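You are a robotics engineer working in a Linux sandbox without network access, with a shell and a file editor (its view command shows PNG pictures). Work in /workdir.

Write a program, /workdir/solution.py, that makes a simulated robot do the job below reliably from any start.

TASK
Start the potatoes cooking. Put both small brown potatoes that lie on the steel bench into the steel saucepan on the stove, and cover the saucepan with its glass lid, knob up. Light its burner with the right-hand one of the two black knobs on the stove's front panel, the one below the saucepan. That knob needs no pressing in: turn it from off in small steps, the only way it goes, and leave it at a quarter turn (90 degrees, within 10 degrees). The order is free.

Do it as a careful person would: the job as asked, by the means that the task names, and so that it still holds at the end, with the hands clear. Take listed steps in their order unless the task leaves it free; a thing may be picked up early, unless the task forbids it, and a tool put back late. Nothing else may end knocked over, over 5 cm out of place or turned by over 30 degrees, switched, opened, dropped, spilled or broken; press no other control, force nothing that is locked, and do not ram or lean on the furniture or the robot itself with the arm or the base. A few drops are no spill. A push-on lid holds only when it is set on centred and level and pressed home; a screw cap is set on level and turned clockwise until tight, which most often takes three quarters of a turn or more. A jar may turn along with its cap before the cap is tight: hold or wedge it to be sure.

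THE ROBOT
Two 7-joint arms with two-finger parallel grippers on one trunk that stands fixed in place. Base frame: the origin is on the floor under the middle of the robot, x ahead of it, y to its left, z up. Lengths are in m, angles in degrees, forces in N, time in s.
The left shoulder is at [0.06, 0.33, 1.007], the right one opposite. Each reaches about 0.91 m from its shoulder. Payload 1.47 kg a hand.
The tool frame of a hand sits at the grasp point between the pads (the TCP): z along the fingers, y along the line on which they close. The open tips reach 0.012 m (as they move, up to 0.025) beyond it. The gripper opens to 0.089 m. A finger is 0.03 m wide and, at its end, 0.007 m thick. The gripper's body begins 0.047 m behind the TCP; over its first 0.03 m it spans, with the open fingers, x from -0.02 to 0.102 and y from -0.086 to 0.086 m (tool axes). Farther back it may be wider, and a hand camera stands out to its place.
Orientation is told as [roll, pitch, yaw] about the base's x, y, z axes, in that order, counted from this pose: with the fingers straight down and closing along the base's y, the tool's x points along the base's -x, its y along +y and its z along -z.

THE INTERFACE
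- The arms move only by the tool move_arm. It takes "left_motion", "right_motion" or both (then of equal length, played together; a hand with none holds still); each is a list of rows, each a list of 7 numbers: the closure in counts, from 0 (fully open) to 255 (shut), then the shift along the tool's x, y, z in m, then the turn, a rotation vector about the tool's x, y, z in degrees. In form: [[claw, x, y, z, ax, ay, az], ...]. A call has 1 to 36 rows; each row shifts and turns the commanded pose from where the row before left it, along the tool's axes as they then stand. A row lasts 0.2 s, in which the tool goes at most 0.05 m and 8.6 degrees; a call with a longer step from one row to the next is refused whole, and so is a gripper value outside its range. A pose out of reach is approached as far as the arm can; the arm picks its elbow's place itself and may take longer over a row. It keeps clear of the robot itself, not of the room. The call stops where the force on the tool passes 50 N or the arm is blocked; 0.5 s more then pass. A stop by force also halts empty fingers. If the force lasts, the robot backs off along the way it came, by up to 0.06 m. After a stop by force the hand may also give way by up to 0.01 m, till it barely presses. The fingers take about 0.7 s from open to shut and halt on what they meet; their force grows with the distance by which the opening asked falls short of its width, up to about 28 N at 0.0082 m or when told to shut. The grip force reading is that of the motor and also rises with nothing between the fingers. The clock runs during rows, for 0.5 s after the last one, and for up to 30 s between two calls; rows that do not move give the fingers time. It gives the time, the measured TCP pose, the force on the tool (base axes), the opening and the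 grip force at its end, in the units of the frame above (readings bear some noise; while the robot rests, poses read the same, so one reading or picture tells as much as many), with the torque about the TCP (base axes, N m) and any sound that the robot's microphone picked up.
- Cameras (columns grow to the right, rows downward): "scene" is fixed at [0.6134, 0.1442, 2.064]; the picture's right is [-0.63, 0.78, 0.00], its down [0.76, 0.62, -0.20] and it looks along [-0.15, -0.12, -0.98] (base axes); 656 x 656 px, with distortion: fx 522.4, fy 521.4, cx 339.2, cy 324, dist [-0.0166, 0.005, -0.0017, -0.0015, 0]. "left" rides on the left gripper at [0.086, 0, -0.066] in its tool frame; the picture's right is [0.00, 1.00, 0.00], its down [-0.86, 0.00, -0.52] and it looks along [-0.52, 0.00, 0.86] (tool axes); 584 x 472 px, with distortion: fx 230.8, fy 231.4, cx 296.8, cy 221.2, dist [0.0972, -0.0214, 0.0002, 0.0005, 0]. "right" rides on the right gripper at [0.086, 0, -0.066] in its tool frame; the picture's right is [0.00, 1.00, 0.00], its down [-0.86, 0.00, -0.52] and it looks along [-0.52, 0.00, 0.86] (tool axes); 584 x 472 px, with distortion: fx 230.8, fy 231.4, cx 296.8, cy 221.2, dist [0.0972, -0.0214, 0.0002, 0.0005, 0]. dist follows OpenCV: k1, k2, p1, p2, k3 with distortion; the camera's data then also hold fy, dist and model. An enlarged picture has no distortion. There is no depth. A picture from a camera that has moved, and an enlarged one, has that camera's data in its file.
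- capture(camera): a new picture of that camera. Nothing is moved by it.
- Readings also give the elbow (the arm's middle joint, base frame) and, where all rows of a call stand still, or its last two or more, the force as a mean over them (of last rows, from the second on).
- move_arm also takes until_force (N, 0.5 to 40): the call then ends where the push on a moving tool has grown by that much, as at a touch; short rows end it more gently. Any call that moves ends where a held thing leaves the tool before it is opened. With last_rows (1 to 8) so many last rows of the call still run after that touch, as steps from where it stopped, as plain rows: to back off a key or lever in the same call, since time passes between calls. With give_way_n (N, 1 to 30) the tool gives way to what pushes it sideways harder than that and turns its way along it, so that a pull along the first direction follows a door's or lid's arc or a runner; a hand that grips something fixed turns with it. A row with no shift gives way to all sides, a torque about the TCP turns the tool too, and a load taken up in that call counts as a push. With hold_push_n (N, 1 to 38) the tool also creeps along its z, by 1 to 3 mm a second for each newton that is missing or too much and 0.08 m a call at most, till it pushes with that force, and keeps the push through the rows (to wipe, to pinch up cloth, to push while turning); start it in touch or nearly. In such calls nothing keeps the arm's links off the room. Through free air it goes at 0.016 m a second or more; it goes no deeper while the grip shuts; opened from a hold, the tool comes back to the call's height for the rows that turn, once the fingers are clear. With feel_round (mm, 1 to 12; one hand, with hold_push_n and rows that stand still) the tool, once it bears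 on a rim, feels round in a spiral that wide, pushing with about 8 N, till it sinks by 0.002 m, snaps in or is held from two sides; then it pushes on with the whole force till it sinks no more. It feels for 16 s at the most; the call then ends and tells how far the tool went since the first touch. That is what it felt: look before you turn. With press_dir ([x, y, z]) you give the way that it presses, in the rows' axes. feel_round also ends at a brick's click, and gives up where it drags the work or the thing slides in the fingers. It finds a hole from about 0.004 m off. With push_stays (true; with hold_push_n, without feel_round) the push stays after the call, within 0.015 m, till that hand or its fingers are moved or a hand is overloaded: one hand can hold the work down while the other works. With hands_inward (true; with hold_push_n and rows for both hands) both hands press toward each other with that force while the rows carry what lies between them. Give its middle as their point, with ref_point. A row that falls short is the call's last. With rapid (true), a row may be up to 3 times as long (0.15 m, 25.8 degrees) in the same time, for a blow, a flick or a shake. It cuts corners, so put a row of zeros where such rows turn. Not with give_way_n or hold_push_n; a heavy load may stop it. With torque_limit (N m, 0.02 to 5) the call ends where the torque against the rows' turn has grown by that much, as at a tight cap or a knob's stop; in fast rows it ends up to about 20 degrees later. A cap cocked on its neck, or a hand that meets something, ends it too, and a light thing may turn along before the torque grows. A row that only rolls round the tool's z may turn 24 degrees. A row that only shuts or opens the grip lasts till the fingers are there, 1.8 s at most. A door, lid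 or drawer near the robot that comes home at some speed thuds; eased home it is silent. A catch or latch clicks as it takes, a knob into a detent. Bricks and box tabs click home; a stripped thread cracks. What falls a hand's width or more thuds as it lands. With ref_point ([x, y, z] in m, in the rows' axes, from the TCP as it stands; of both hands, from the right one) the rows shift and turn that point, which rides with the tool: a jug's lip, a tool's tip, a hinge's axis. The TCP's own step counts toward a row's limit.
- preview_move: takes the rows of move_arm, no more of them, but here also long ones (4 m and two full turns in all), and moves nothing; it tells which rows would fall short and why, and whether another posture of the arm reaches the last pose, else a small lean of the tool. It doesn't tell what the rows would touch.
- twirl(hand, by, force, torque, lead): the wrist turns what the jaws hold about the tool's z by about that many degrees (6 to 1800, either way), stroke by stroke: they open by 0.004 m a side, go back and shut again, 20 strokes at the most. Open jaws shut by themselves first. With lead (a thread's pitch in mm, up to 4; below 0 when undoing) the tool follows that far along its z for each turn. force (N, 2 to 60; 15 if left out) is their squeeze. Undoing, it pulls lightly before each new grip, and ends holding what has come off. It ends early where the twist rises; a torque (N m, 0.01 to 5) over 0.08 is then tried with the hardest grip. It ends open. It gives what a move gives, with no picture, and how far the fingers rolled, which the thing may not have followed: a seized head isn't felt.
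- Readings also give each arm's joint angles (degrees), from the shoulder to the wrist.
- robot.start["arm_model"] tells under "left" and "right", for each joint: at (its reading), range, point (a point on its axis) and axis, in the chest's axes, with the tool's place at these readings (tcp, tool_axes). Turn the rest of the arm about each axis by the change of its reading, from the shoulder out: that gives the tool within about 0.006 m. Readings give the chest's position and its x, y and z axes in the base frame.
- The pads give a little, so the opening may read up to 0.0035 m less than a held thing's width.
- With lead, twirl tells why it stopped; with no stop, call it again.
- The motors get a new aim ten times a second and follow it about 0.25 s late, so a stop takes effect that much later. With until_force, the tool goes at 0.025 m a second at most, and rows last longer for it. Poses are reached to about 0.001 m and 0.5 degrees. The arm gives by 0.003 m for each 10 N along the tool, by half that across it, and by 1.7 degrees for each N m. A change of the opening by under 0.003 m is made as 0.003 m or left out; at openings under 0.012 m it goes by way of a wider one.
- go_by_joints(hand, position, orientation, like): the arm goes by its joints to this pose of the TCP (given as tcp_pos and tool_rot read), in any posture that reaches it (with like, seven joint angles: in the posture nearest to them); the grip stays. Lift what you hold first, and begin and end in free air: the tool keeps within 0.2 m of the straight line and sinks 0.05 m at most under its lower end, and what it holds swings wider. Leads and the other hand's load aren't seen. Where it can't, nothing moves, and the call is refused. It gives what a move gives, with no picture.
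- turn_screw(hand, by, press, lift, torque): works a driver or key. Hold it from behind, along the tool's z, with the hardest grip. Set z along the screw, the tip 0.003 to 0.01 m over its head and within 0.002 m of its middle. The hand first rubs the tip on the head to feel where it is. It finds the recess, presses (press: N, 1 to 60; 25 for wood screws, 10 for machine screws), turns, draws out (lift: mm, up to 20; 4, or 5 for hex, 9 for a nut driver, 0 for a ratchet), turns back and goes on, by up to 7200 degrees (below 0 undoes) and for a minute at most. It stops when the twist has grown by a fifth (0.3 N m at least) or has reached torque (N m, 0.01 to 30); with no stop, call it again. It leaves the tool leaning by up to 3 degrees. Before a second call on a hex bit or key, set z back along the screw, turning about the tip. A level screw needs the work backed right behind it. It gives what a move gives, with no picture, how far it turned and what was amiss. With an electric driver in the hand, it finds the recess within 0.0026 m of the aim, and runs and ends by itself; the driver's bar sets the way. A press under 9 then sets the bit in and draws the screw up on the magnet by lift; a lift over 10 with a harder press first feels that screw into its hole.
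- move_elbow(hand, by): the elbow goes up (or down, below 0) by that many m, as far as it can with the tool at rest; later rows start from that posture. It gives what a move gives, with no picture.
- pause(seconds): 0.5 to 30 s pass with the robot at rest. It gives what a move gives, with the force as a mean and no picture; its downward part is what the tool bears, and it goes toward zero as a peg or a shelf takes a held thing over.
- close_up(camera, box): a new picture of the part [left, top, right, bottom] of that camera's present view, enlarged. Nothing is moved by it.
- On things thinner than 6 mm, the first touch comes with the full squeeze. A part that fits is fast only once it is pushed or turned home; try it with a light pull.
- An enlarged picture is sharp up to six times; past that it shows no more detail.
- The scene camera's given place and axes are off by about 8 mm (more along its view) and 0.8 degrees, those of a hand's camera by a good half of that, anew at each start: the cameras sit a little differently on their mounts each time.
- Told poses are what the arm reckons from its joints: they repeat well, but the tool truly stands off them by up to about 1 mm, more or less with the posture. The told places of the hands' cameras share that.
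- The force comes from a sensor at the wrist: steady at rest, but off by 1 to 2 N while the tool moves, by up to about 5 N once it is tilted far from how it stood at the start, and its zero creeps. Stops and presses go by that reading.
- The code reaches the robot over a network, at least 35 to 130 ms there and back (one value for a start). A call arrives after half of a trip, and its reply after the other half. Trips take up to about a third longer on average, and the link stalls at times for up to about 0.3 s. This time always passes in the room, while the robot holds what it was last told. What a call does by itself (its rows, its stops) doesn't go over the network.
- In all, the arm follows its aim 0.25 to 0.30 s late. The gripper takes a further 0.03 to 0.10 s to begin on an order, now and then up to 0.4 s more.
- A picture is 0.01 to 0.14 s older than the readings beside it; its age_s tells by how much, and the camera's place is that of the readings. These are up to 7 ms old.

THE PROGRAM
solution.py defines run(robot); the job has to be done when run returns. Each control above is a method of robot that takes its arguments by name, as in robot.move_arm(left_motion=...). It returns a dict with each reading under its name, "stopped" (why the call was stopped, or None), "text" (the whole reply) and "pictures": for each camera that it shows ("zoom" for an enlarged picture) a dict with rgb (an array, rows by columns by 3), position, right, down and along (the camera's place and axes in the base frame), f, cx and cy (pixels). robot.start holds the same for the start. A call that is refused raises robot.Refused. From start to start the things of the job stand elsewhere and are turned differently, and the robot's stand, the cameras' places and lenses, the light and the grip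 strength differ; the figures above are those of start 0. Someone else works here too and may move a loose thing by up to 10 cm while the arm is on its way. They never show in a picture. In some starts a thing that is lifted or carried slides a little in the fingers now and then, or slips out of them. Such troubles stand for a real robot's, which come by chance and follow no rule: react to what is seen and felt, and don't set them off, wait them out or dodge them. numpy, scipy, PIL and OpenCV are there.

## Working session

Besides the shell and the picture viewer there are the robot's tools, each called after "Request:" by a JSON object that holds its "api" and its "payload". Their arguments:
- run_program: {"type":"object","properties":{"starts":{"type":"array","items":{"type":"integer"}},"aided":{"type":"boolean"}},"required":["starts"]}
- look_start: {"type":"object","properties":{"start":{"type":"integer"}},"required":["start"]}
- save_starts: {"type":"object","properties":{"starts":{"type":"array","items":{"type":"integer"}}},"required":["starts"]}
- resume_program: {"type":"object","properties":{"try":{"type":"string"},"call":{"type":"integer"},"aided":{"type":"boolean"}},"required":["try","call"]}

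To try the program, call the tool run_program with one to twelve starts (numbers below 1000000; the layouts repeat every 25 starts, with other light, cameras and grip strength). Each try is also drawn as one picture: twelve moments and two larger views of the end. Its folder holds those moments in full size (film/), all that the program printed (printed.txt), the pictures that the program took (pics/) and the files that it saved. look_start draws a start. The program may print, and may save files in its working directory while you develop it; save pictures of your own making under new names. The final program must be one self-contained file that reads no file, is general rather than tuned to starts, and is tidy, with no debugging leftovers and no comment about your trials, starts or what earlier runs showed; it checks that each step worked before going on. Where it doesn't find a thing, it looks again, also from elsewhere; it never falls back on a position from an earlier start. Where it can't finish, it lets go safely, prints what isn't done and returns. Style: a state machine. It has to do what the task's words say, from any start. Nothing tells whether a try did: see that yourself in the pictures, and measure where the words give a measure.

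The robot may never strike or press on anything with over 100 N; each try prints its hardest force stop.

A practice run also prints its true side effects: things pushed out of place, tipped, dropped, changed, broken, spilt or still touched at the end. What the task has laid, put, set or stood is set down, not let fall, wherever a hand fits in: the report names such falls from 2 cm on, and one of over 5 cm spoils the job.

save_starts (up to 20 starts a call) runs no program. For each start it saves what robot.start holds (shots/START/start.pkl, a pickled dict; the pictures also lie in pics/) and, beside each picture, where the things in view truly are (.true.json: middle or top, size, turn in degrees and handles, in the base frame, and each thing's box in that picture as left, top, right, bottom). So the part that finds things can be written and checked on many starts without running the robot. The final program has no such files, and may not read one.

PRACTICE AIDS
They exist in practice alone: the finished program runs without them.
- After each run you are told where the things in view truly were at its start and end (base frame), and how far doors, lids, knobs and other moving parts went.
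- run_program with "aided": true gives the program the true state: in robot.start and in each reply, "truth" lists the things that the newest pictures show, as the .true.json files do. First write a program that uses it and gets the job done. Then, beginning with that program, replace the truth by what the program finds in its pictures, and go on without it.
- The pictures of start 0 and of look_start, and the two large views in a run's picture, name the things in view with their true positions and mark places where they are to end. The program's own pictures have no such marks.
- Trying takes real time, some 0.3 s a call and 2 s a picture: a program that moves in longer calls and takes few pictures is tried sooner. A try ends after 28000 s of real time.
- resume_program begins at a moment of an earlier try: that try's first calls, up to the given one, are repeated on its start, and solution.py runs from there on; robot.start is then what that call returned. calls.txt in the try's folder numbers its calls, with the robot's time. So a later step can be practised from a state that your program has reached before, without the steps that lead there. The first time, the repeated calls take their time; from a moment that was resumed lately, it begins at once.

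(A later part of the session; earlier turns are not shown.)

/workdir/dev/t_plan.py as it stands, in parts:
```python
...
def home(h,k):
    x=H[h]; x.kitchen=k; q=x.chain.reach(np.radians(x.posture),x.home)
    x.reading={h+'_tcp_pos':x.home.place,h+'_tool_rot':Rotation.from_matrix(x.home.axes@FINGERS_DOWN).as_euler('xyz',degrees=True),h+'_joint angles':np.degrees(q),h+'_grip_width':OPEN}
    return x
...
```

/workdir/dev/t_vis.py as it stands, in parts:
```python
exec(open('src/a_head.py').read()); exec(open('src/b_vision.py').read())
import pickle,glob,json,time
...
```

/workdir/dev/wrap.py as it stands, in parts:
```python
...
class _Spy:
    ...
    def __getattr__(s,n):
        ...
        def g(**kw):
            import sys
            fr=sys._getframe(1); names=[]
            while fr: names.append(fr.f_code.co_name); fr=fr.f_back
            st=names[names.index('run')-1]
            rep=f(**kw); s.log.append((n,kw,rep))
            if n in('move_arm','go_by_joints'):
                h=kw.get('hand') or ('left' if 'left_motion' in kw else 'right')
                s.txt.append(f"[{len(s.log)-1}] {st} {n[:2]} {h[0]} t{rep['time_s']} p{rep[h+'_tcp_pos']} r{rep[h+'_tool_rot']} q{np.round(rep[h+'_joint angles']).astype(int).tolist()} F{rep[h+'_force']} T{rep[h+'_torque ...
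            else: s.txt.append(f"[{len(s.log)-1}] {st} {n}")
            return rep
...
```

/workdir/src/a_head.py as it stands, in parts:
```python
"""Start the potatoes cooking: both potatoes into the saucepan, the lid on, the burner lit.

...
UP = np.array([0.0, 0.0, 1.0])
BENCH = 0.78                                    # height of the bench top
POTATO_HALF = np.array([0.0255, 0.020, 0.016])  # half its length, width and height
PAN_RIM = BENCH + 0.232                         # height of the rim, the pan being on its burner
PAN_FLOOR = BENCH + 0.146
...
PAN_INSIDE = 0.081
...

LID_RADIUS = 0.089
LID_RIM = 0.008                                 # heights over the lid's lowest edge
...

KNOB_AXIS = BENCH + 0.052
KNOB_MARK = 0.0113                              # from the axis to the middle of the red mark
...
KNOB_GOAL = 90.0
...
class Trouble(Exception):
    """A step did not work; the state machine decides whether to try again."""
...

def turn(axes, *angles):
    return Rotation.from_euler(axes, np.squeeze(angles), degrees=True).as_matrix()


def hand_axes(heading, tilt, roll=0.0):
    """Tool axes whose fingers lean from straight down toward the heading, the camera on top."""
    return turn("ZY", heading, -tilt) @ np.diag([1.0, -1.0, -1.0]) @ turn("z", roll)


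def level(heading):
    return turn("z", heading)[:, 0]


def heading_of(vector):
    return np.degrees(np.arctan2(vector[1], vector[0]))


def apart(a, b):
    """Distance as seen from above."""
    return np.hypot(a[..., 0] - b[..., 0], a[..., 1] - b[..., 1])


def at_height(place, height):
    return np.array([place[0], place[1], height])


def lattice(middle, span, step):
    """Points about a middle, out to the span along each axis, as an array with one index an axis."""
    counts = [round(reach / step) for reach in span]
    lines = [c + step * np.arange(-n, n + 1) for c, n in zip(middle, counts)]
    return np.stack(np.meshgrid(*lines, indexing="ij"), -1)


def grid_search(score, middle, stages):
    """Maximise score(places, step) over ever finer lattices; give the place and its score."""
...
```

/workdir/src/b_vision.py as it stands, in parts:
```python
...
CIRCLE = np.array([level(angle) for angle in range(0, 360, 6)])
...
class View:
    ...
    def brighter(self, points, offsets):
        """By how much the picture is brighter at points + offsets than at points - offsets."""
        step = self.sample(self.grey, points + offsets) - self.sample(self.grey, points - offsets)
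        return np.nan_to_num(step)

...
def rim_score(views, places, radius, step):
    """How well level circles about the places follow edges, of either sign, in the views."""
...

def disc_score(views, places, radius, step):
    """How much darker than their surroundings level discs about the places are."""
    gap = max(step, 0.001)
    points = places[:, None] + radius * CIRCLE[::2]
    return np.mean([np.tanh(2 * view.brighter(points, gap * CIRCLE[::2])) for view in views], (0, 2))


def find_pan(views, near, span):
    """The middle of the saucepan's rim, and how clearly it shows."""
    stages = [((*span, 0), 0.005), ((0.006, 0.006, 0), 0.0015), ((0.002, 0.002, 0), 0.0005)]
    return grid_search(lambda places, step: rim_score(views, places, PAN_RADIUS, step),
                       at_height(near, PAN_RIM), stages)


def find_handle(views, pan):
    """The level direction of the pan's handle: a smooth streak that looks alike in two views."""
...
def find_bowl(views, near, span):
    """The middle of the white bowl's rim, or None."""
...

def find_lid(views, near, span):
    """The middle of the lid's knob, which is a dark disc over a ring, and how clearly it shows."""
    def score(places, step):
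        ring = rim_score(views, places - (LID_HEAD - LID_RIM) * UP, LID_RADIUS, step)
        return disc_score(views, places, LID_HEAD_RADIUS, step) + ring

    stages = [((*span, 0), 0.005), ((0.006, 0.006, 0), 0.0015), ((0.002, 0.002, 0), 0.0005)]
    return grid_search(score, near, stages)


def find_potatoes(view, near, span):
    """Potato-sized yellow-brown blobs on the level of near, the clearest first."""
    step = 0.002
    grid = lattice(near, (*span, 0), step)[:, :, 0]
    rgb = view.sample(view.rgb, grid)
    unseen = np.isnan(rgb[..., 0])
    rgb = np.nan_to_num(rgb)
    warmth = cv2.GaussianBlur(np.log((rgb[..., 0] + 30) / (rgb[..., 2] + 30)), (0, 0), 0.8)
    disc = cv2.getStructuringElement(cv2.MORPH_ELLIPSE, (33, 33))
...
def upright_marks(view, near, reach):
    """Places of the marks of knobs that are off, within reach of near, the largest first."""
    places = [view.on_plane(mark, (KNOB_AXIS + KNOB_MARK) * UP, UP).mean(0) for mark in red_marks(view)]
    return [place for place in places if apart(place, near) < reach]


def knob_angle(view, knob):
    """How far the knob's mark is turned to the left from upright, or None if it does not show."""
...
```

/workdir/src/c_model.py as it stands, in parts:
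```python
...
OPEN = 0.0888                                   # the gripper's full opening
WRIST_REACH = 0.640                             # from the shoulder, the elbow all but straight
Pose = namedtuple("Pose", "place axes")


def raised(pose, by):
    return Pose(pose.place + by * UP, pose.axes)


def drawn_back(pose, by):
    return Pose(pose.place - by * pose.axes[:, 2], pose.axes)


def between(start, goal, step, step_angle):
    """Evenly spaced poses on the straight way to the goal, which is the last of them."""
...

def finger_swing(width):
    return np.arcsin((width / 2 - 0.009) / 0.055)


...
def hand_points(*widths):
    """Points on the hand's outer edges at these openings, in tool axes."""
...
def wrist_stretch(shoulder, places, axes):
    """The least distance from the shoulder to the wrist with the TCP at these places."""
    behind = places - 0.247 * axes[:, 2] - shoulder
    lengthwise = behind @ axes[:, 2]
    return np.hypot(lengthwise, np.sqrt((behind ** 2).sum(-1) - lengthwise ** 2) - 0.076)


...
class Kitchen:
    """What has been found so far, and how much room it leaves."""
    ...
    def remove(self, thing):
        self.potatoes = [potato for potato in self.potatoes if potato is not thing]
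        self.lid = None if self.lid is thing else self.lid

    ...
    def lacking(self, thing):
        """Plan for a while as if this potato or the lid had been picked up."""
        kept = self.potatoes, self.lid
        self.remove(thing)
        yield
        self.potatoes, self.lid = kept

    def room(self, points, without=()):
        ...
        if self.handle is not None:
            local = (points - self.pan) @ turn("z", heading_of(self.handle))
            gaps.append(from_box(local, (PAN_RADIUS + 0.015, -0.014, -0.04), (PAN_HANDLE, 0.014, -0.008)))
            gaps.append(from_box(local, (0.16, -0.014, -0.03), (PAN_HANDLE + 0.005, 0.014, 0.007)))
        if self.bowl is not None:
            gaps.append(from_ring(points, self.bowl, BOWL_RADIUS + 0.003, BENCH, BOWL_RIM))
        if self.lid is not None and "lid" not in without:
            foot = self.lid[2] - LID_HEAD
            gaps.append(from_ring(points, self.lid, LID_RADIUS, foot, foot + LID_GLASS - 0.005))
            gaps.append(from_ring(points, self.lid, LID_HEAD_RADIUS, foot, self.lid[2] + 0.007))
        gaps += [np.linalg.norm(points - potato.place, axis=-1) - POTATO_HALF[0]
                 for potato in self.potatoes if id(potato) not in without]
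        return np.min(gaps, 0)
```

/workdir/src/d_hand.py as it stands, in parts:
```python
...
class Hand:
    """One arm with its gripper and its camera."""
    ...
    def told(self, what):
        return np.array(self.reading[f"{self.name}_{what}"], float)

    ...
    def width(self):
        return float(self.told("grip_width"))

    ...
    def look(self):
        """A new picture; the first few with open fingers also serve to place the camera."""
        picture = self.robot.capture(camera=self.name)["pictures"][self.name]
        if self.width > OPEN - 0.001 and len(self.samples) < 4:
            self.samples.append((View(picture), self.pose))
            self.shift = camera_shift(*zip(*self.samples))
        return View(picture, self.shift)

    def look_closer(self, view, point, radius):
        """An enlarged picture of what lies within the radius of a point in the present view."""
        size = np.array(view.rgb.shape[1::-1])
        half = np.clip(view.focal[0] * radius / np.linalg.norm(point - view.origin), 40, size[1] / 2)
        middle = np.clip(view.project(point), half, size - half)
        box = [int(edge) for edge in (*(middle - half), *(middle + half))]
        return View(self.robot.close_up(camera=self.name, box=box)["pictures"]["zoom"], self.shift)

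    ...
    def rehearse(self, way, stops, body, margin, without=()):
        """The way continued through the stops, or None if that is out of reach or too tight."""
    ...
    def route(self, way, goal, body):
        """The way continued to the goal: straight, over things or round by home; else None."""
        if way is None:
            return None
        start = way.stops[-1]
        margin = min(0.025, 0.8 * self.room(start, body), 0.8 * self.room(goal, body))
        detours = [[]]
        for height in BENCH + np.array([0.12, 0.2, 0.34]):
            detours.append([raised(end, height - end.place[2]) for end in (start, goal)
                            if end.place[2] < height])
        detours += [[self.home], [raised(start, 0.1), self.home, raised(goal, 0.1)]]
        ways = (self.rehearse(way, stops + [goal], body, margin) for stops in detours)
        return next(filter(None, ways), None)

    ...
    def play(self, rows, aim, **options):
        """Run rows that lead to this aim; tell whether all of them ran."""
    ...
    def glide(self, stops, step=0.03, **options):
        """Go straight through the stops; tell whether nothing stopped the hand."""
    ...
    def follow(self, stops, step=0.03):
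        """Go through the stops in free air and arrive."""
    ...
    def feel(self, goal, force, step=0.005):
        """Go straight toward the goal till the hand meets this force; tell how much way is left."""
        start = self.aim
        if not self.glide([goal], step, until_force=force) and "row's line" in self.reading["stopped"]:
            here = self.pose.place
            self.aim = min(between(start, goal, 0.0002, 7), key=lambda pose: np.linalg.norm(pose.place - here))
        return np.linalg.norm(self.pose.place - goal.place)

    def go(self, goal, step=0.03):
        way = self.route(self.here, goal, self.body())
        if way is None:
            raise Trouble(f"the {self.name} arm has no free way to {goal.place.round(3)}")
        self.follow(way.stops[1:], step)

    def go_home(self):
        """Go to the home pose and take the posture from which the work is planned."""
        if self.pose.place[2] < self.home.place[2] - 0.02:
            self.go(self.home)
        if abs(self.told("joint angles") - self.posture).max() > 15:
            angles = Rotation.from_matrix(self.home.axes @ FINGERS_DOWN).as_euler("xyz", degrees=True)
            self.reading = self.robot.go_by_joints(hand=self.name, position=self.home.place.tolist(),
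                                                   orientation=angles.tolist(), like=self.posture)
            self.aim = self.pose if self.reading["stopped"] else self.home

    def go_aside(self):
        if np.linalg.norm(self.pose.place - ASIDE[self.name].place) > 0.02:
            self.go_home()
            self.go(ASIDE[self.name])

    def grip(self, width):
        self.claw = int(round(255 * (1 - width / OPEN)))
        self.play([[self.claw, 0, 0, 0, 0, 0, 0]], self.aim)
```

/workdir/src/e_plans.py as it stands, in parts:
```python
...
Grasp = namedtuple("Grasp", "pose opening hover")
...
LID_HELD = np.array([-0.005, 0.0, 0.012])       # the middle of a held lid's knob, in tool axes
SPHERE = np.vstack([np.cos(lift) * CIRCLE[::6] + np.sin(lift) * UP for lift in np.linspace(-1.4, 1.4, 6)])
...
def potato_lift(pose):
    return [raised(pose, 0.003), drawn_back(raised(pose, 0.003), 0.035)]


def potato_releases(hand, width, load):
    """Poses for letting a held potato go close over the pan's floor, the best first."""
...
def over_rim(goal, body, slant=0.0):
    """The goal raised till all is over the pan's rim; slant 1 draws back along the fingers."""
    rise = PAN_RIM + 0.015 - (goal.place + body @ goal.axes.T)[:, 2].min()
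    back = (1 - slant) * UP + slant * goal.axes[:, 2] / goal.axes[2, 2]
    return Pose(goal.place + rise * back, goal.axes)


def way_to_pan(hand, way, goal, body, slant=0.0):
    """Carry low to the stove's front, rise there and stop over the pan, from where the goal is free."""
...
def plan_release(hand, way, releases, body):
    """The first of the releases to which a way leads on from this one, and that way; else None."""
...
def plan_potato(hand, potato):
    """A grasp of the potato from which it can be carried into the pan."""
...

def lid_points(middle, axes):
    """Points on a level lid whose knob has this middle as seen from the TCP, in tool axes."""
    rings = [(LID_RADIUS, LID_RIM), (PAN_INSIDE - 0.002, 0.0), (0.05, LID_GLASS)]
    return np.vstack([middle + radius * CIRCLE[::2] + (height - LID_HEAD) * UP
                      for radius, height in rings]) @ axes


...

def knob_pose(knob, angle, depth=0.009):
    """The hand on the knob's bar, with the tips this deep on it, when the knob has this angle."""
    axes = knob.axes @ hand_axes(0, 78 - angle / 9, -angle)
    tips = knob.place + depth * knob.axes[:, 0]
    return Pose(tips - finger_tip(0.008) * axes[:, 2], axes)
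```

```bash
cd /workdir; python3 - <<'E'
s=open('src/a_head.py').read()
a=s.index('LID_RADIUS ='); b=s.index('KNOB_AXIS')
s=s[:a]+'''LID_RADIUS = 0.0895
LID_WINDOW = 0.082                              # the inner edge of its steel band
LID_BAND = 0.010                                # heights over the lid's lowest edge
LID_GLASS = 0.033
LID_HEAD = 0.0515                               # the widest part of its knob
LID_HEAD_RADIUS = 0.0205
LID_SINK = 0.008                                # how far its flange goes down into the pan

'''+s[b:]
open('src/a_head.py','w').write(s)

s=open('src/b_vision.py').read()
a=s.index('def find_lid'); b=s.index('def find_potatoes')
s=s[:a]+'''def find_lid(view, near, span):
    """The middle of a level lid's knob, which is a dark disc over a ring, and how clearly it shows."""
    def score(places, step):
        ring = rim_score([view], places - (LID_HEAD - LID_BAND) * UP, (LID_RADIUS + LID_WINDOW) / 2, step)
        return disc_score(view, places, step) + ring

    return grid_search(score, near, [((*span, 0), 0.005), ((0.006, 0.006, 0), 0.002)])


def fit_lid(view, near, span=0.014):
    """The pose of a lid seen from close above, at the middle of its knob, and how clearly it shows."""
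    def poses(values):
        """Values are the knob's place and how far the band has swung out from under it."""
        up = np.c_[-values[:, 3:], np.full(len(values), LID_HEAD - LID_BAND)]
        up /= np.linalg.norm(up, axis=1, keepdims=True)
        ahead = np.cross((0, 1, 0), up)
        ahead /= np.linalg.norm(ahead, axis=1, keepdims=True)
        return values[:, None, :3], np.stack([ahead, np.cross(up, ahead), up], 1)

    def score(values, step):
        heads, axes = poses(values)
        gap, outward, around = max(0.7 * step, 0.0006), CIRCLE @ axes, np.cross(UP, CIRCLE) @ axes
        total = np.tanh(2 * view.brighter(heads + LID_HEAD_RADIUS * outward, gap * outward))
        for radius in (LID_RADIUS, LID_WINDOW):
            edge = heads - (LID_HEAD - LID_BAND) * axes[:, None, 2] + radius * outward
            total += (np.tanh(4 * abs(view.brighter(edge, gap * outward)))
                      - np.tanh(4 * abs(view.brighter(edge, gap * around))))
        return total.mean(1)

    head, _ = grid_search(lambda places, step: disc_score(view, places, step), near,
                          [((span, span, 0), 0.002), ((0.002, 0.002, 0), 0.0005)])
    stages = [((0, 0, 0.009, 0.012, 0.012), 0.001), ([0.002] * 5, 0.001), ([0.001] * 5, 0.0005),
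              ([0.00025] * 5, 0.00025)]
    values, clarity = grid_search(score, np.r_[head, 0, 0], stages)
    return Pose(values[:3], poses(values[None])[1][0].T), clarity


'''+s[b:]
s=s.replace('''def disc_score(views, places, radius, step):
    """How much darker than their surroundings level discs about the places are."""
    gap = max(step, 0.001)
    points = places[:, None] + radius * CIRCLE[::2]
    return np.mean([np.tanh(2 * view.brighter(points, gap * CIRCLE[::2])) for view in views], (0, 2))
''','''def disc_score(view, places, step):
    """How much darker than their surroundings discs like the lid's knob about the places are."""
    points = places[:, None] + LID_HEAD_RADIUS * CIRCLE[::2]
    return np.tanh(2 * view.brighter(points, max(step, 0.001) * CIRCLE[::2])).mean(1)
''')
open('src/b_vision.py','w').write(s)

s=open('src/c_model.py').read()
s=s.replace('Pose = namedtuple("Pose", "place axes")\n','')
a=s.index('def raised'); b=s.index('def finger_swing')
geo=s[a:b]; s=s[:a]+s[b:]
s=s.replace("foot, foot + LID_GLASS - 0.005))","foot, foot + LID_GLASS))")
open('src/c_model.py','w').write(s)
s=open('src/a_head.py').read()
s=s.replace("def turn(axes",'Pose = namedtuple("Pose", "place axes")\n\n\ndef turn(axes')
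s=s.replace("def lattice",'''def shifted(pose, by):
    return Pose(pose.place + by, pose.axes)


def lean_of(pose):
    """The angle between a pose's z axis and the upright."""
    return np.degrees(np.arccos(np.clip(pose.axes[2, 2], -1, 1)))


'''+geo+"def lattice")
open('src/a_head.py','w').write(s)

s=open('src/d_hand.py').read()
s=s.replace('''        if self.pose.place[2] < self.home.place[2] - 0.02:
            self.go(self.home)
''','''        if self.pose.place[2] < self.home.place[2] + 0.015:
            self.go(self.home)
''')
s=s.replace('''    def go(self, goal, step=0.03):
        way =''','''    def go(self, goal, step=0.03):
        if len(between(self.pose, goal, 0.003, 1.5)) == 1:
            return
        way =''')
s=s.replace('''        self.claw = int(round(255 * (1 - width / OPEN)))
        self.play([[self.claw, 0, 0, 0, 0, 0, 0]], self.aim)
''','''        claw = int(round(255 * (1 - min(width, OPEN) / OPEN)))
        if claw != self.claw or abs(self.width - width) > 0.003:
            self.claw = claw
            self.play([[claw, 0, 0, 0, 0, 0, 0]], self.aim)

    def let_go(self, play):
        """Open by this much more than the thing's width."""
        self.load = self.load[:0]
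        self.grip(self.width + play)

    def holds(self):
        return len(self.load) > 0 and self.width > 0.015

    def draw_back(self):
        """Draw the fingers back from whatever they are at, if there is room for that."""
        goal = drawn_back(raised(self.pose, 0.003), 0.05)
        body = self.body()
        if self.rehearse(self.here, [goal], body, min(self.room(self.pose, body), 0) - 0.004):
            self.glide([goal], 0.01)
''')
s=s.replace("margin = min(0.025, 0.8 * self.room(start, body), 0.8 * self.room(goal, body))","margin = min(0.025, self.room(start, body) - 0.003, max(0.8 * self.room(goal, body), 0))")
open('src/d_hand.py','w').write(s)

s=open('src/e_plans.py').read()
a=s.index('def lid_points'); b=s.index('def knob_pose')
s=s[:a]+'''def lid_points(lid, tool):
    """Points on the lid at a pose of its knob, in the axes of the tool that holds it."""
    rings = [(LID_RADIUS, LID_SINK), (PAN_INSIDE - 0.002, 0.0), (0.05, LID_GLASS)]
    local = np.vstack([radius * CIRCLE[::2] + (height - LID_HEAD) * UP for radius, height in rings])
    return (lid.place + local @ lid.axes.T - tool.place) @ tool.axes


def lid_pose(head, heading, tilt):
    axes = hand_axes(heading, tilt)
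    return Pose(head - axes @ LID_HELD, axes)


def lid_grasp(pose):
    return Grasp(pose, OPEN, raised(drawn_back(pose, 0.04), 0.02))


def lid_seat(kitchen):
    """Where the middle of the lid's knob is when the lid sits on the pan."""
    return kitchen.pan + (LID_HEAD - LID_SINK) * UP


def seat_poses(hand):
    """Poses of the hand that set the lid on the pan and are in reach, the most upright first."""
    seat = lid_seat(hand.kitchen)
    poses = [lid_pose(seat, heading_of(seat - hand.chain.shoulder), tilt) for tilt in range(30, 66, 3)]
    return [pose for pose in poses
            if wrist_stretch(hand.chain.shoulder, pose.place, pose.axes) < WRIST_REACH - 0.010]


def lid_lift(kitchen, pose):
    """Stops that free the lid: a little up, out from under the stove's knobs, and up again."""
    inward = kitchen.knob.axes[:, 0]
    overlap = (kitchen.lid - kitchen.knob.place) @ inward + LID_RADIUS + 0.02
    out = shifted(pose, 0.006 * UP - max(overlap, 0) * inward)
    return [raised(pose, 0.006), out, raised(out, 0.03)]


def plan_lid(hand):
    """A grasp of the lid's knob from which the lid can be set level on the pan."""
    kitchen = hand.kitchen
    for goal in seat_poses(hand):
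        load = lid_points(Pose(lid_seat(kitchen), np.eye(3)), goal)
        outward = heading_of(goal.axes[:, 2])
        for heading in sorted(range(-105, 120, 15), key=lambda angle: abs(angle - outward)):
            grasp = lid_grasp(lid_pose(kitchen.lid, heading, 180 - lean_of(goal)))
            way = hand.route(hand.here, grasp.hover, hand_points(OPEN))
            way = hand.rehearse(way, [grasp.pose], hand_points(OPEN, 0.04), 0.008, ["lid"])
            way = hand.rehearse(way, lid_lift(kitchen, grasp.pose), hand_points(0.04), 0.008, ["lid"])
            with kitchen.lacking(kitchen.lid):
                if way and way_to_pan(hand, way, goal, np.vstack([hand_points(0.04), load])):
                    return grasp
    raise Trouble("no grasp of the lid leads to the pan")


'''+s[b:]
open('src/e_plans.py','w').write(s)
E
cat > src/f_job.py <<'E'
# ---------------------------------------------------------------- the state machine

def viewpoints(tilt, *stands):
    return [Pose(np.array(place), hand_axes(heading, tilt)) for place, heading in stands]


STOVE_VIEWS = viewpoints(62, ((0.50, -0.10, 1.17), 10), ((0.52, -0.26, 1.20), 35), ((0.50, 0.02, 1.20), -5))
POTATO_VIEWS = viewpoints(35, ((0.38, -0.36, 1.12), 0), ((0.38, 0.05, 1.12), 20), ((0.55, -0.48, 1.14), -10))
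LID_VIEWS = viewpoints(35, ((0.36, 0.40, 1.12), 0), ((0.38, 0.05, 1.12), -20), ((0.40, -0.12, 1.14), -40))
PAN_VIEWS = viewpoints(50, ((-0.09, -0.04, 0.11), 20), ((-0.07, -0.07, 0.13), 35))       # from the pan
KNOB_VIEWS = viewpoints(62, ((-0.34, 0.10, -0.06), 10), ((-0.36, 0.16, -0.05), 0), ((-0.31, 0.04, -0.07), 20))
BENCH_MIDDLE = np.array([0.47, -0.03, BENCH])
BENCH_SPAN = (0.29, 0.63)
MOST_VISITS = 12                                # to any one state
MOST_TROUBLES = 12

AFTER_TROUBLE = {"approach_potato": "find_potato", "take_potato": "find_potato",
                 "carry_potato": "count_potatoes", "release_potato": "count_potatoes",
                 "approach_lid": "find_lid", "take_lid": "find_lid", "carry_lid": "find_lid",
                 "set_lid": "check_lid", "check_lid": "find_lid", "retake_lid": "check_lid",
                 "turn_knob": "check_knob"}


class Job:
    """Each state is a method that does one step, checks it and names the next state."""

    def __init__(self, robot):
        self.kitchen = Kitchen([])
        self.left, self.right = (Hand(robot, name, self.kitchen) for name in ("left", "right"))
        self.kitchen.shoulders = [self.left.chain.shoulder, self.right.chain.shoulder]
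        self.visits = Counter()
        self.undone = ["potatoes", "lid", "knob"]
        self.delivered = 0                      # potatoes let go inside the pan
        self.potato = None                      # the one that is being fetched
        self.grasp = None
        self.release = None                     # the pose for letting it go
        self.held_lid = None                    # the pose of the lid's knob in tool axes
        self.knob_angle = 0.0

    def in_turn(self, state, choices):
        """A different choice at each visit to a state."""
        return choices[(self.visits[state] - 1) % len(choices)]

    def finish(self, part):
        if part in self.undone:
            self.undone.remove(part)

    # the stove

    def see_pan(self, hand, near, span):
        pan, clarity = find_pan([hand.look()], near, (span, span))
        note("pan", pan - near, clarity)
        if clarity < 0.28:
            raise Trouble("the saucepan does not show where it should")
        self.kitchen.pan = pan

    def clear_view(self):
        self.left.go_home()
        self.see_lid(self.left.look(), BENCH_MIDDLE, BENCH_SPAN)
        self.left.go_aside()
        return "find_pan"

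    def find_pan(self):
        hand, kitchen = self.right, self.kitchen
        hand.go_home()
        views = [hand.look()]
        hand.go(self.in_turn("find_pan", STOVE_VIEWS))
        views.append(hand.look())
        rough, _ = find_pan(views, (0.72, -0.05), (0.2, 0.3))
        hand.go(shifted(PAN_VIEWS[0], rough))
        self.see_pan(hand, rough, 0.03)
        kitchen.handle = find_handle(views, kitchen.pan)
        kitchen.bowl = find_bowl(views, kitchen.pan + (-0.1, -0.3, 0), (0.2, 0.2))
        note("handle", heading_of(kitchen.handle), "bowl", kitchen.bowl)
        return "find_knobs"

    def find_knobs(self):
        hand, pan = self.right, self.kitchen.pan
        hand.go_home()
        hand.go(shifted(self.in_turn("find_knobs", KNOB_VIEWS), pan))
        view = hand.look()
        marks = []
        for rough in upright_marks(view, pan + (-0.2, 0.2, 0), 0.3)[:4]:
            marks += upright_marks(hand.look_closer(view, rough, 0.05), rough, 0.015)[:1]
        for right, left in product(marks, marks):
            if 0.2 < left[1] - right[1] < 0.4 and abs(left[0] - right[0]) < 0.06 and abs(right[1] - pan[1]) < 0.12:
                self.kitchen.knob = Pose(at_height(right, KNOB_AXIS), turn("z", heading_of(left - right) - 90))
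                note("knob", right, heading_of(left - right) - 90)
                return "find_potato"
        raise Trouble("the stove's two knobs do not show")

    # the potatoes

    def see_potatoes(self, near, span):
        """The potatoes that the right hand sees on the free part of the bench."""
        seen = find_potatoes(self.right.look(), at_height(near, BENCH + POTATO_HALF[2]), span)
        loose = [id(potato) for potato in self.kitchen.potatoes] + ["lid", "knob"]
        note("seen", [(p.place[:2], round(p.heading), round(float(p.contrast), 2)) for p in seen])
        return [potato for potato in seen if potato.contrast > 0.3 and self.kitchen.room(potato.place, loose) > 0]

    def follow_potato(self, span):
        """Look for the chosen potato again and note where it is; tell how far off it was."""
        old, kitchen = self.potato, self.kitchen
        others = [potato for potato in kitchen.potatoes if potato is not old]
        seen = [potato for potato in self.see_potatoes(old.place, (span, span))
                if all(apart(potato.place, other.place) > 0.02 for other in others)]
        if not seen:
            raise Trouble("the potato is no longer there")
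        self.potato = min(seen, key=lambda potato: apart(potato.place, old.place))
        kitchen.potatoes = others + [self.potato]
        return self.potato.place - old.place

    def find_potato(self):
        hand, kitchen = self.right, self.kitchen
        hand.go_home()
        hand.grip(OPEN)
        found = []
        for pose in [hand.home] + POTATO_VIEWS:
            hand.go(pose)
            found += [potato for potato in self.see_potatoes(BENCH_MIDDLE, BENCH_SPAN)
                      if all(apart(potato.place, other.place) > 0.03 for other in found)]
            if len(found) >= max(2 - len(kitchen.in_pan), 1):
                break
        kitchen.potatoes = found
        if not found and max(self.delivered, len(kitchen.in_pan)) >= 2:
            self.finish("potatoes")
            return "sight_pan"
        if not found:
            raise Trouble("no potato shows on the bench")
        self.potato = found[0]
        hand.go_home()
        return "approach_potato"

    def approach_potato(self):
        hand = self.right
        grasp = plan_potato(hand, self.potato)
        hand.grip(grasp.opening)
        hand.go(grasp.hover)
        shift = self.follow_potato(0.16)
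        points = grasp.pose.place + hand_points(grasp.opening) @ grasp.pose.axes.T
        before, after = (self.kitchen.room(at, [id(self.potato)]).min() for at in (points, points + shift))
        if np.linalg.norm(shift) > 0.012 or after < min(before - 0.001, 0.007):
            return "approach_potato"
        self.grasp = Grasp(shifted(grasp.pose, shift), grasp.opening, shifted(grasp.hover, shift))
        return "take_potato"

    def take_potato(self):
        hand, grasp = self.right, self.grasp
        hand.follow([grasp.hover])
        if hand.feel(grasp.pose, 5) > 0.006:
            raise Trouble("the fingers met something on the way to the potato")
        if np.linalg.norm(self.follow_potato(0.08)) > 0.007:
            hand.follow([grasp.hover])
            return "approach_potato"
        hand.grip(0)
        if not 0.025 < hand.width < 0.056:
            hand.grip(grasp.opening)
            raise Trouble("the fingers did not get the potato")
        hand.load = POTATO_HALF[1] * SPHERE + (self.potato.place - hand.pose.place) @ hand.pose.axes * (1, 0, 1)
        self.kitchen.remove(self.potato)
        hand.follow(potato_lift(hand.aim), 0.01)
        return "carry_potato"

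    def carry_potato(self):
        hand = self.right
        plan = plan_release(hand, hand.here, potato_releases(hand, hand.width, hand.load), hand.body())
        if plan is None:
            raise Trouble("no way leads the potato into the pan")
        self.release, way = plan
        hand.follow(way.stops[1:])
        return "release_potato"

    def release_potato(self):
        hand, planned = self.right, self.kitchen.pan
        self.see_pan(hand, planned, 0.02)
        over, goal = (shifted(pose, self.kitchen.pan - planned) for pose in (hand.aim, self.release))
        for _ in range(3):
            hand.follow([over], 0.015)
            unladen = hand.told("force")
            short = hand.feel(goal, 4)
            note("short", short)
            if not hand.holds():
                raise Trouble("the potato has slipped out of the fingers")
            if short < 0.018:
                hand.let_go(0.010)
                self.delivered += 1
                hand.follow([over], 0.015)
                return "count_potatoes"
            inward = at_height(self.kitchen.pan - hand.pose.place, 0)
            push = at_height(hand.told("force") - unladen, 0)
            away = push if np.linalg.norm(push) > 1.0 else inward
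            goal = shifted(goal, 0.005 * away / np.linalg.norm(away))
        hand.follow([over], 0.015)
        raise Trouble("the hand does not get down into the pan")

    def count_potatoes(self):
        hand, kitchen = self.right, self.kitchen
        floor = at_height(kitchen.pan, PAN_FLOOR + POTATO_HALF[2])
        for pose in PAN_VIEWS:
            hand.go(shifted(pose, kitchen.pan))
            hand.grip(OPEN)
            seen = find_potatoes(hand.look_closer(hand.look(), floor, 0.14), floor, (0.11, 0.11))
            kitchen.in_pan = [potato for potato in seen if apart(potato.place, floor) < PAN_INSIDE - 0.008]
            note("in pan", [((p.place - floor)[:2], round(float(p.contrast), 2)) for p in seen])
            if len(kitchen.in_pan) >= self.delivered:
                break
        if len(kitchen.in_pan) < 2 or self.delivered < 2:
            return "find_potato"
        kitchen.potatoes = []
        self.finish("potatoes")
        return "sight_pan"

    # the lid

    def see_lid(self, view, near, span):
        """Note where a view shows the lid on the bench; tell whether it does."""
        head, clarity = find_lid(view, at_height(near, BENCH + LID_HEAD), span)
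        note("lid", head, clarity)
        if clarity > 0.28:
            self.kitchen.lid = head
        return clarity > 0.28

    def measure_lid(self, near, span=0.014):
        lid, clarity = fit_lid(self.left.look(), near, span)
        note("lid fit", lid.place - near, np.degrees(lid.axes[:2, 2]), clarity)
        if clarity < 0.8:
            raise Trouble("the lid does not show where it should")
        return lid

    def sight_pan(self):
        """Place the pan once more, with the camera that is to guide the lid."""
        hand = self.left
        self.right.go_aside()
        hand.go_home()
        hand.go(raised(seat_poses(hand)[0], 0.024))
        self.see_pan(hand, self.kitchen.pan, 0.02)
        return "find_lid"

    def find_lid(self):
        hand = self.left
        hand.go_home()
        hand.grip(OPEN)
        for pose in [hand.home] + LID_VIEWS:
            hand.go(pose)
            if self.see_lid(hand.look(), BENCH_MIDDLE, BENCH_SPAN):
                hand.go_home()
                return "approach_lid"
        raise Trouble("the lid does not show on the bench")

    def approach_lid(self):
        hand, kitchen = self.left, self.kitchen
        grasp, planned = plan_lid(hand), kitchen.lid
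        hand.go(grasp.hover)
        view = hand.look()
        if not self.see_lid(view, planned, (0.14, 0.14)):
            raise Trouble("the lid is no longer there")
        if apart(kitchen.lid, planned) > 0.012:
            return "approach_lid"
        self.grasp = lid_grasp(shifted(grasp.pose, kitchen.lid - planned))
        return "take_lid"

    def grip_lid(self):
        """Go in on the lid's knob, see that it is between the fingers, and grip it."""
        hand, kitchen = self.left, self.kitchen
        hand.follow([self.grasp.hover])
        if hand.feel(self.grasp.pose, 5) > 0.004:
            raise Trouble("the fingers met something on the way to the lid's knob")
        lid = self.measure_lid(kitchen.lid)
        if apart(lid.place, kitchen.lid) > 0.006:
            raise Trouble("the lid's knob is not between the fingers")
        hand.follow([shifted(hand.aim, at_height(lid.place - kitchen.lid, 0))])
        hand.grip(0)
        if not 0.030 < hand.width < 0.046:
            hand.grip(OPEN)
            raise Trouble("the fingers did not get the lid's knob")
        self.hold_lid(Pose(hand.pose.place + hand.pose.axes @ LID_HELD, lid.axes))

    def hold_lid(self, lid):
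        tool = self.left.pose
        self.left.load = lid_points(lid, tool)
        self.held_lid = Pose((lid.place - tool.place) @ tool.axes, tool.axes.T @ lid.axes)

    def lid_goal(self, axes):
        """The hand's pose, with these axes, that has the held lid's flange in the pan's mouth."""
        flange = self.held_lid.place - LID_HEAD * self.held_lid.axes[:, 2]
        return Pose(self.kitchen.pan - LID_SINK * UP - axes @ flange, axes)

    def take_lid(self):
        self.grip_lid()
        stops = lid_lift(self.kitchen, self.left.aim)
        self.kitchen.lid = None
        self.left.follow(stops, 0.01)
        return "carry_lid"

    def carry_lid(self):
        hand = self.left
        swing = heading_of(self.kitchen.pan - hand.chain.shoulder) - heading_of(hand.aim.axes[:, 2])
        way = way_to_pan(hand, hand.here, self.lid_goal(turn("z", swing) @ hand.aim.axes), hand.body())
        if way is None:
            raise Trouble("no way leads the lid to the pan")
        hand.follow(way.stops[1:])
        return "set_lid"

    def set_lid(self):
        hand = self.left
        for _ in range(4):
            self.hold_lid(self.measure_lid(hand.pose.place + hand.pose.axes @ self.held_lid.place))
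            lean = np.cross((hand.pose.axes @ self.held_lid.axes)[:, 2], UP)
            goal = self.lid_goal(hand.pose.axes)
            if np.linalg.norm(lean) > 0.06:
                goal = self.lid_goal(Rotation.from_rotvec(lean).as_matrix() @ hand.pose.axes)
            elif apart(goal.place, hand.pose.place) < 0.001:
                break
            over = over_rim(goal, hand.load)
            hand.follow([Pose(hand.aim.place + over.place - hand.pose.place,
                              over.axes @ hand.pose.axes.T @ hand.aim.axes)], 0.004)
        goal = shifted(hand.aim, at_height(goal.place, goal.place[2] - 0.004) - hand.pose.place)
        short = hand.feel(goal, 6, 0.002)
        note("short", short)
        if short > 0.018 or not hand.holds():
            raise Trouble("the lid did not come down on the pan")
        hand.let_go(OPEN)
        hand.follow([lid_grasp(hand.aim).hover], 0.015)
        return "check_lid"

    def check_lid(self):
        hand, kitchen = self.left, self.kitchen
        seat = lid_seat(kitchen)
        pose = seat_poses(hand)[0]
        hand.grip(OPEN)
        hand.go(lid_grasp(pose).hover)
        lid = self.measure_lid(seat, 0.04)
        kitchen.lid = lid.place
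        if lean_of(lid) < 1.6 and apart(lid.place, seat) < 0.005 or self.visits["check_lid"] > 4 and lean_of(lid) < 5:
            self.finish("lid")
            hand.go_aside()
            self.right.go_home()
            return "check_knob"
        kitchen.pan = kitchen.pan + 0.0007 * level(heading_of(lid.axes[:, 2]))
        self.grasp = lid_grasp(shifted(pose, lid.place - seat))
        return "retake_lid"

    def retake_lid(self):
        self.grip_lid()
        self.kitchen.lid = None
        self.left.follow([raised(self.left.aim, 0.02)], 0.005)
        return "set_lid"

    # the knob

    def check_knob(self):
        hand, knob = self.right, self.kitchen.knob
        for back, up in ((0.05, 0.015), (0.07, 0.04), (0.04, 0.0)):
            hand.go(raised(drawn_back(knob_pose(knob, 0), back), up))
            hand.grip(OPEN)
            zoom = hand.look_closer(hand.look(), knob.place, 0.035)
            self.knob_angle = knob_angle(zoom, knob)
            note("angle", self.knob_angle)
            if self.knob_angle is not None:
                break
        else:
            raise Trouble("the knob's mark does not show")
        if abs(self.knob_angle - KNOB_GOAL) < 5:
            self.finish("knob")
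            hand.go_home()
            return None
        if abs(self.knob_angle) < 3:
            self.knob_angle = 0.0
            for mark in upright_marks(zoom, knob.place, 0.012)[:1]:
                self.kitchen.knob = Pose(at_height(mark, KNOB_AXIS), knob.axes)
        return "turn_knob"

    def turn_knob(self):
        hand, knob, start = self.right, self.kitchen.knob, self.knob_angle
        hand.grip(0.024)
        hand.go(drawn_back(knob_pose(knob, start), 0.025))
        if hand.feel(knob_pose(knob, start), 5) > 0.004:
            raise Trouble("the fingers met something on the way to the knob")
        hand.grip(0)
        unladen = hand.told("torque")
        for angle in np.linspace(start, KNOB_GOAL, int(abs(KNOB_GOAL - start) / 10.1) + 2)[1:]:
            free = hand.width > 0.005 and hand.glide([knob_pose(knob, angle)])
            if not free or np.linalg.norm(hand.told("torque") - unladen) > 1.2:
                hand.grip(0.022)
                raise Trouble("the knob does not follow the fingers")
        hand.grip(0.022)
        hand.follow([drawn_back(hand.aim, 0.04)], 0.01)
        return "check_knob"

    # when a step has not worked

    def put_down(self, hand):
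        """Set what the hand holds on a free part of the bench."""
        axes, body = hand.pose.axes, hand.body()
        points = body @ axes.T
        middle = at_height(BENCH_MIDDLE - (0.05, 0, 0), BENCH + 0.02 - points[:, 2].min())
        spots = lattice(middle, (0.06, 0.3, 0), 0.03).reshape(-1, 3)
        room = self.kitchen.room(spots[:, None] + points).min(1)
        spot = spots[(np.minimum(room, 0.05) - 0.05 * apart(spots, hand.pose.place)).argmax()]
        hand.go(Pose(spot, axes))
        hand.feel(raised(hand.aim, -0.04), 4)
        hand.let_go(0.025)

    def make_safe(self):
        """Leave both hands empty and clear of things."""
        for hand in (self.left, self.right):
            if hand.holds():
                self.put_down(hand)
            hand.load = hand.load[:0]
            if hand.pose.place[2] < PAN_RIM + 0.09:
                hand.draw_back()


def note(*what):
    NOTES.append(" ".join(str(w) for w in what))


NOTES = []


def run(robot):
    job, state, troubles = Job(robot), "clear_view", 0
    while state and troubles < MOST_TROUBLES and job.visits[state] < MOST_VISITS:
        job.visits[state] += 1
        try:
            state = getattr(job, state)()
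        except (Trouble, robot.Refused) as trouble:
            print(f"{state}: {trouble}")
            state, troubles = AFTER_TROUBLE.get(state, state), troubles + 1
            try:
                job.make_safe()
            except (Trouble, robot.Refused) as further:
                print(f"making safe: {further}")
    print("Not done: " + ", ".join(job.undone) if job.undone else "All done.")
E
python3 - <<'E'
s=open('/workdir/dev/wrap.py').read()
s=s.replace("            rep=f(**kw);","            s.txt+=['      # '+x for x in globals().get('NOTES',[])]; globals().get('NOTES',[]).clear()\n            rep=f(**kw);")
open('/workdir/dev/wrap.py','w').write(s)
E
sh build.sh
```

```text
(no output)
```

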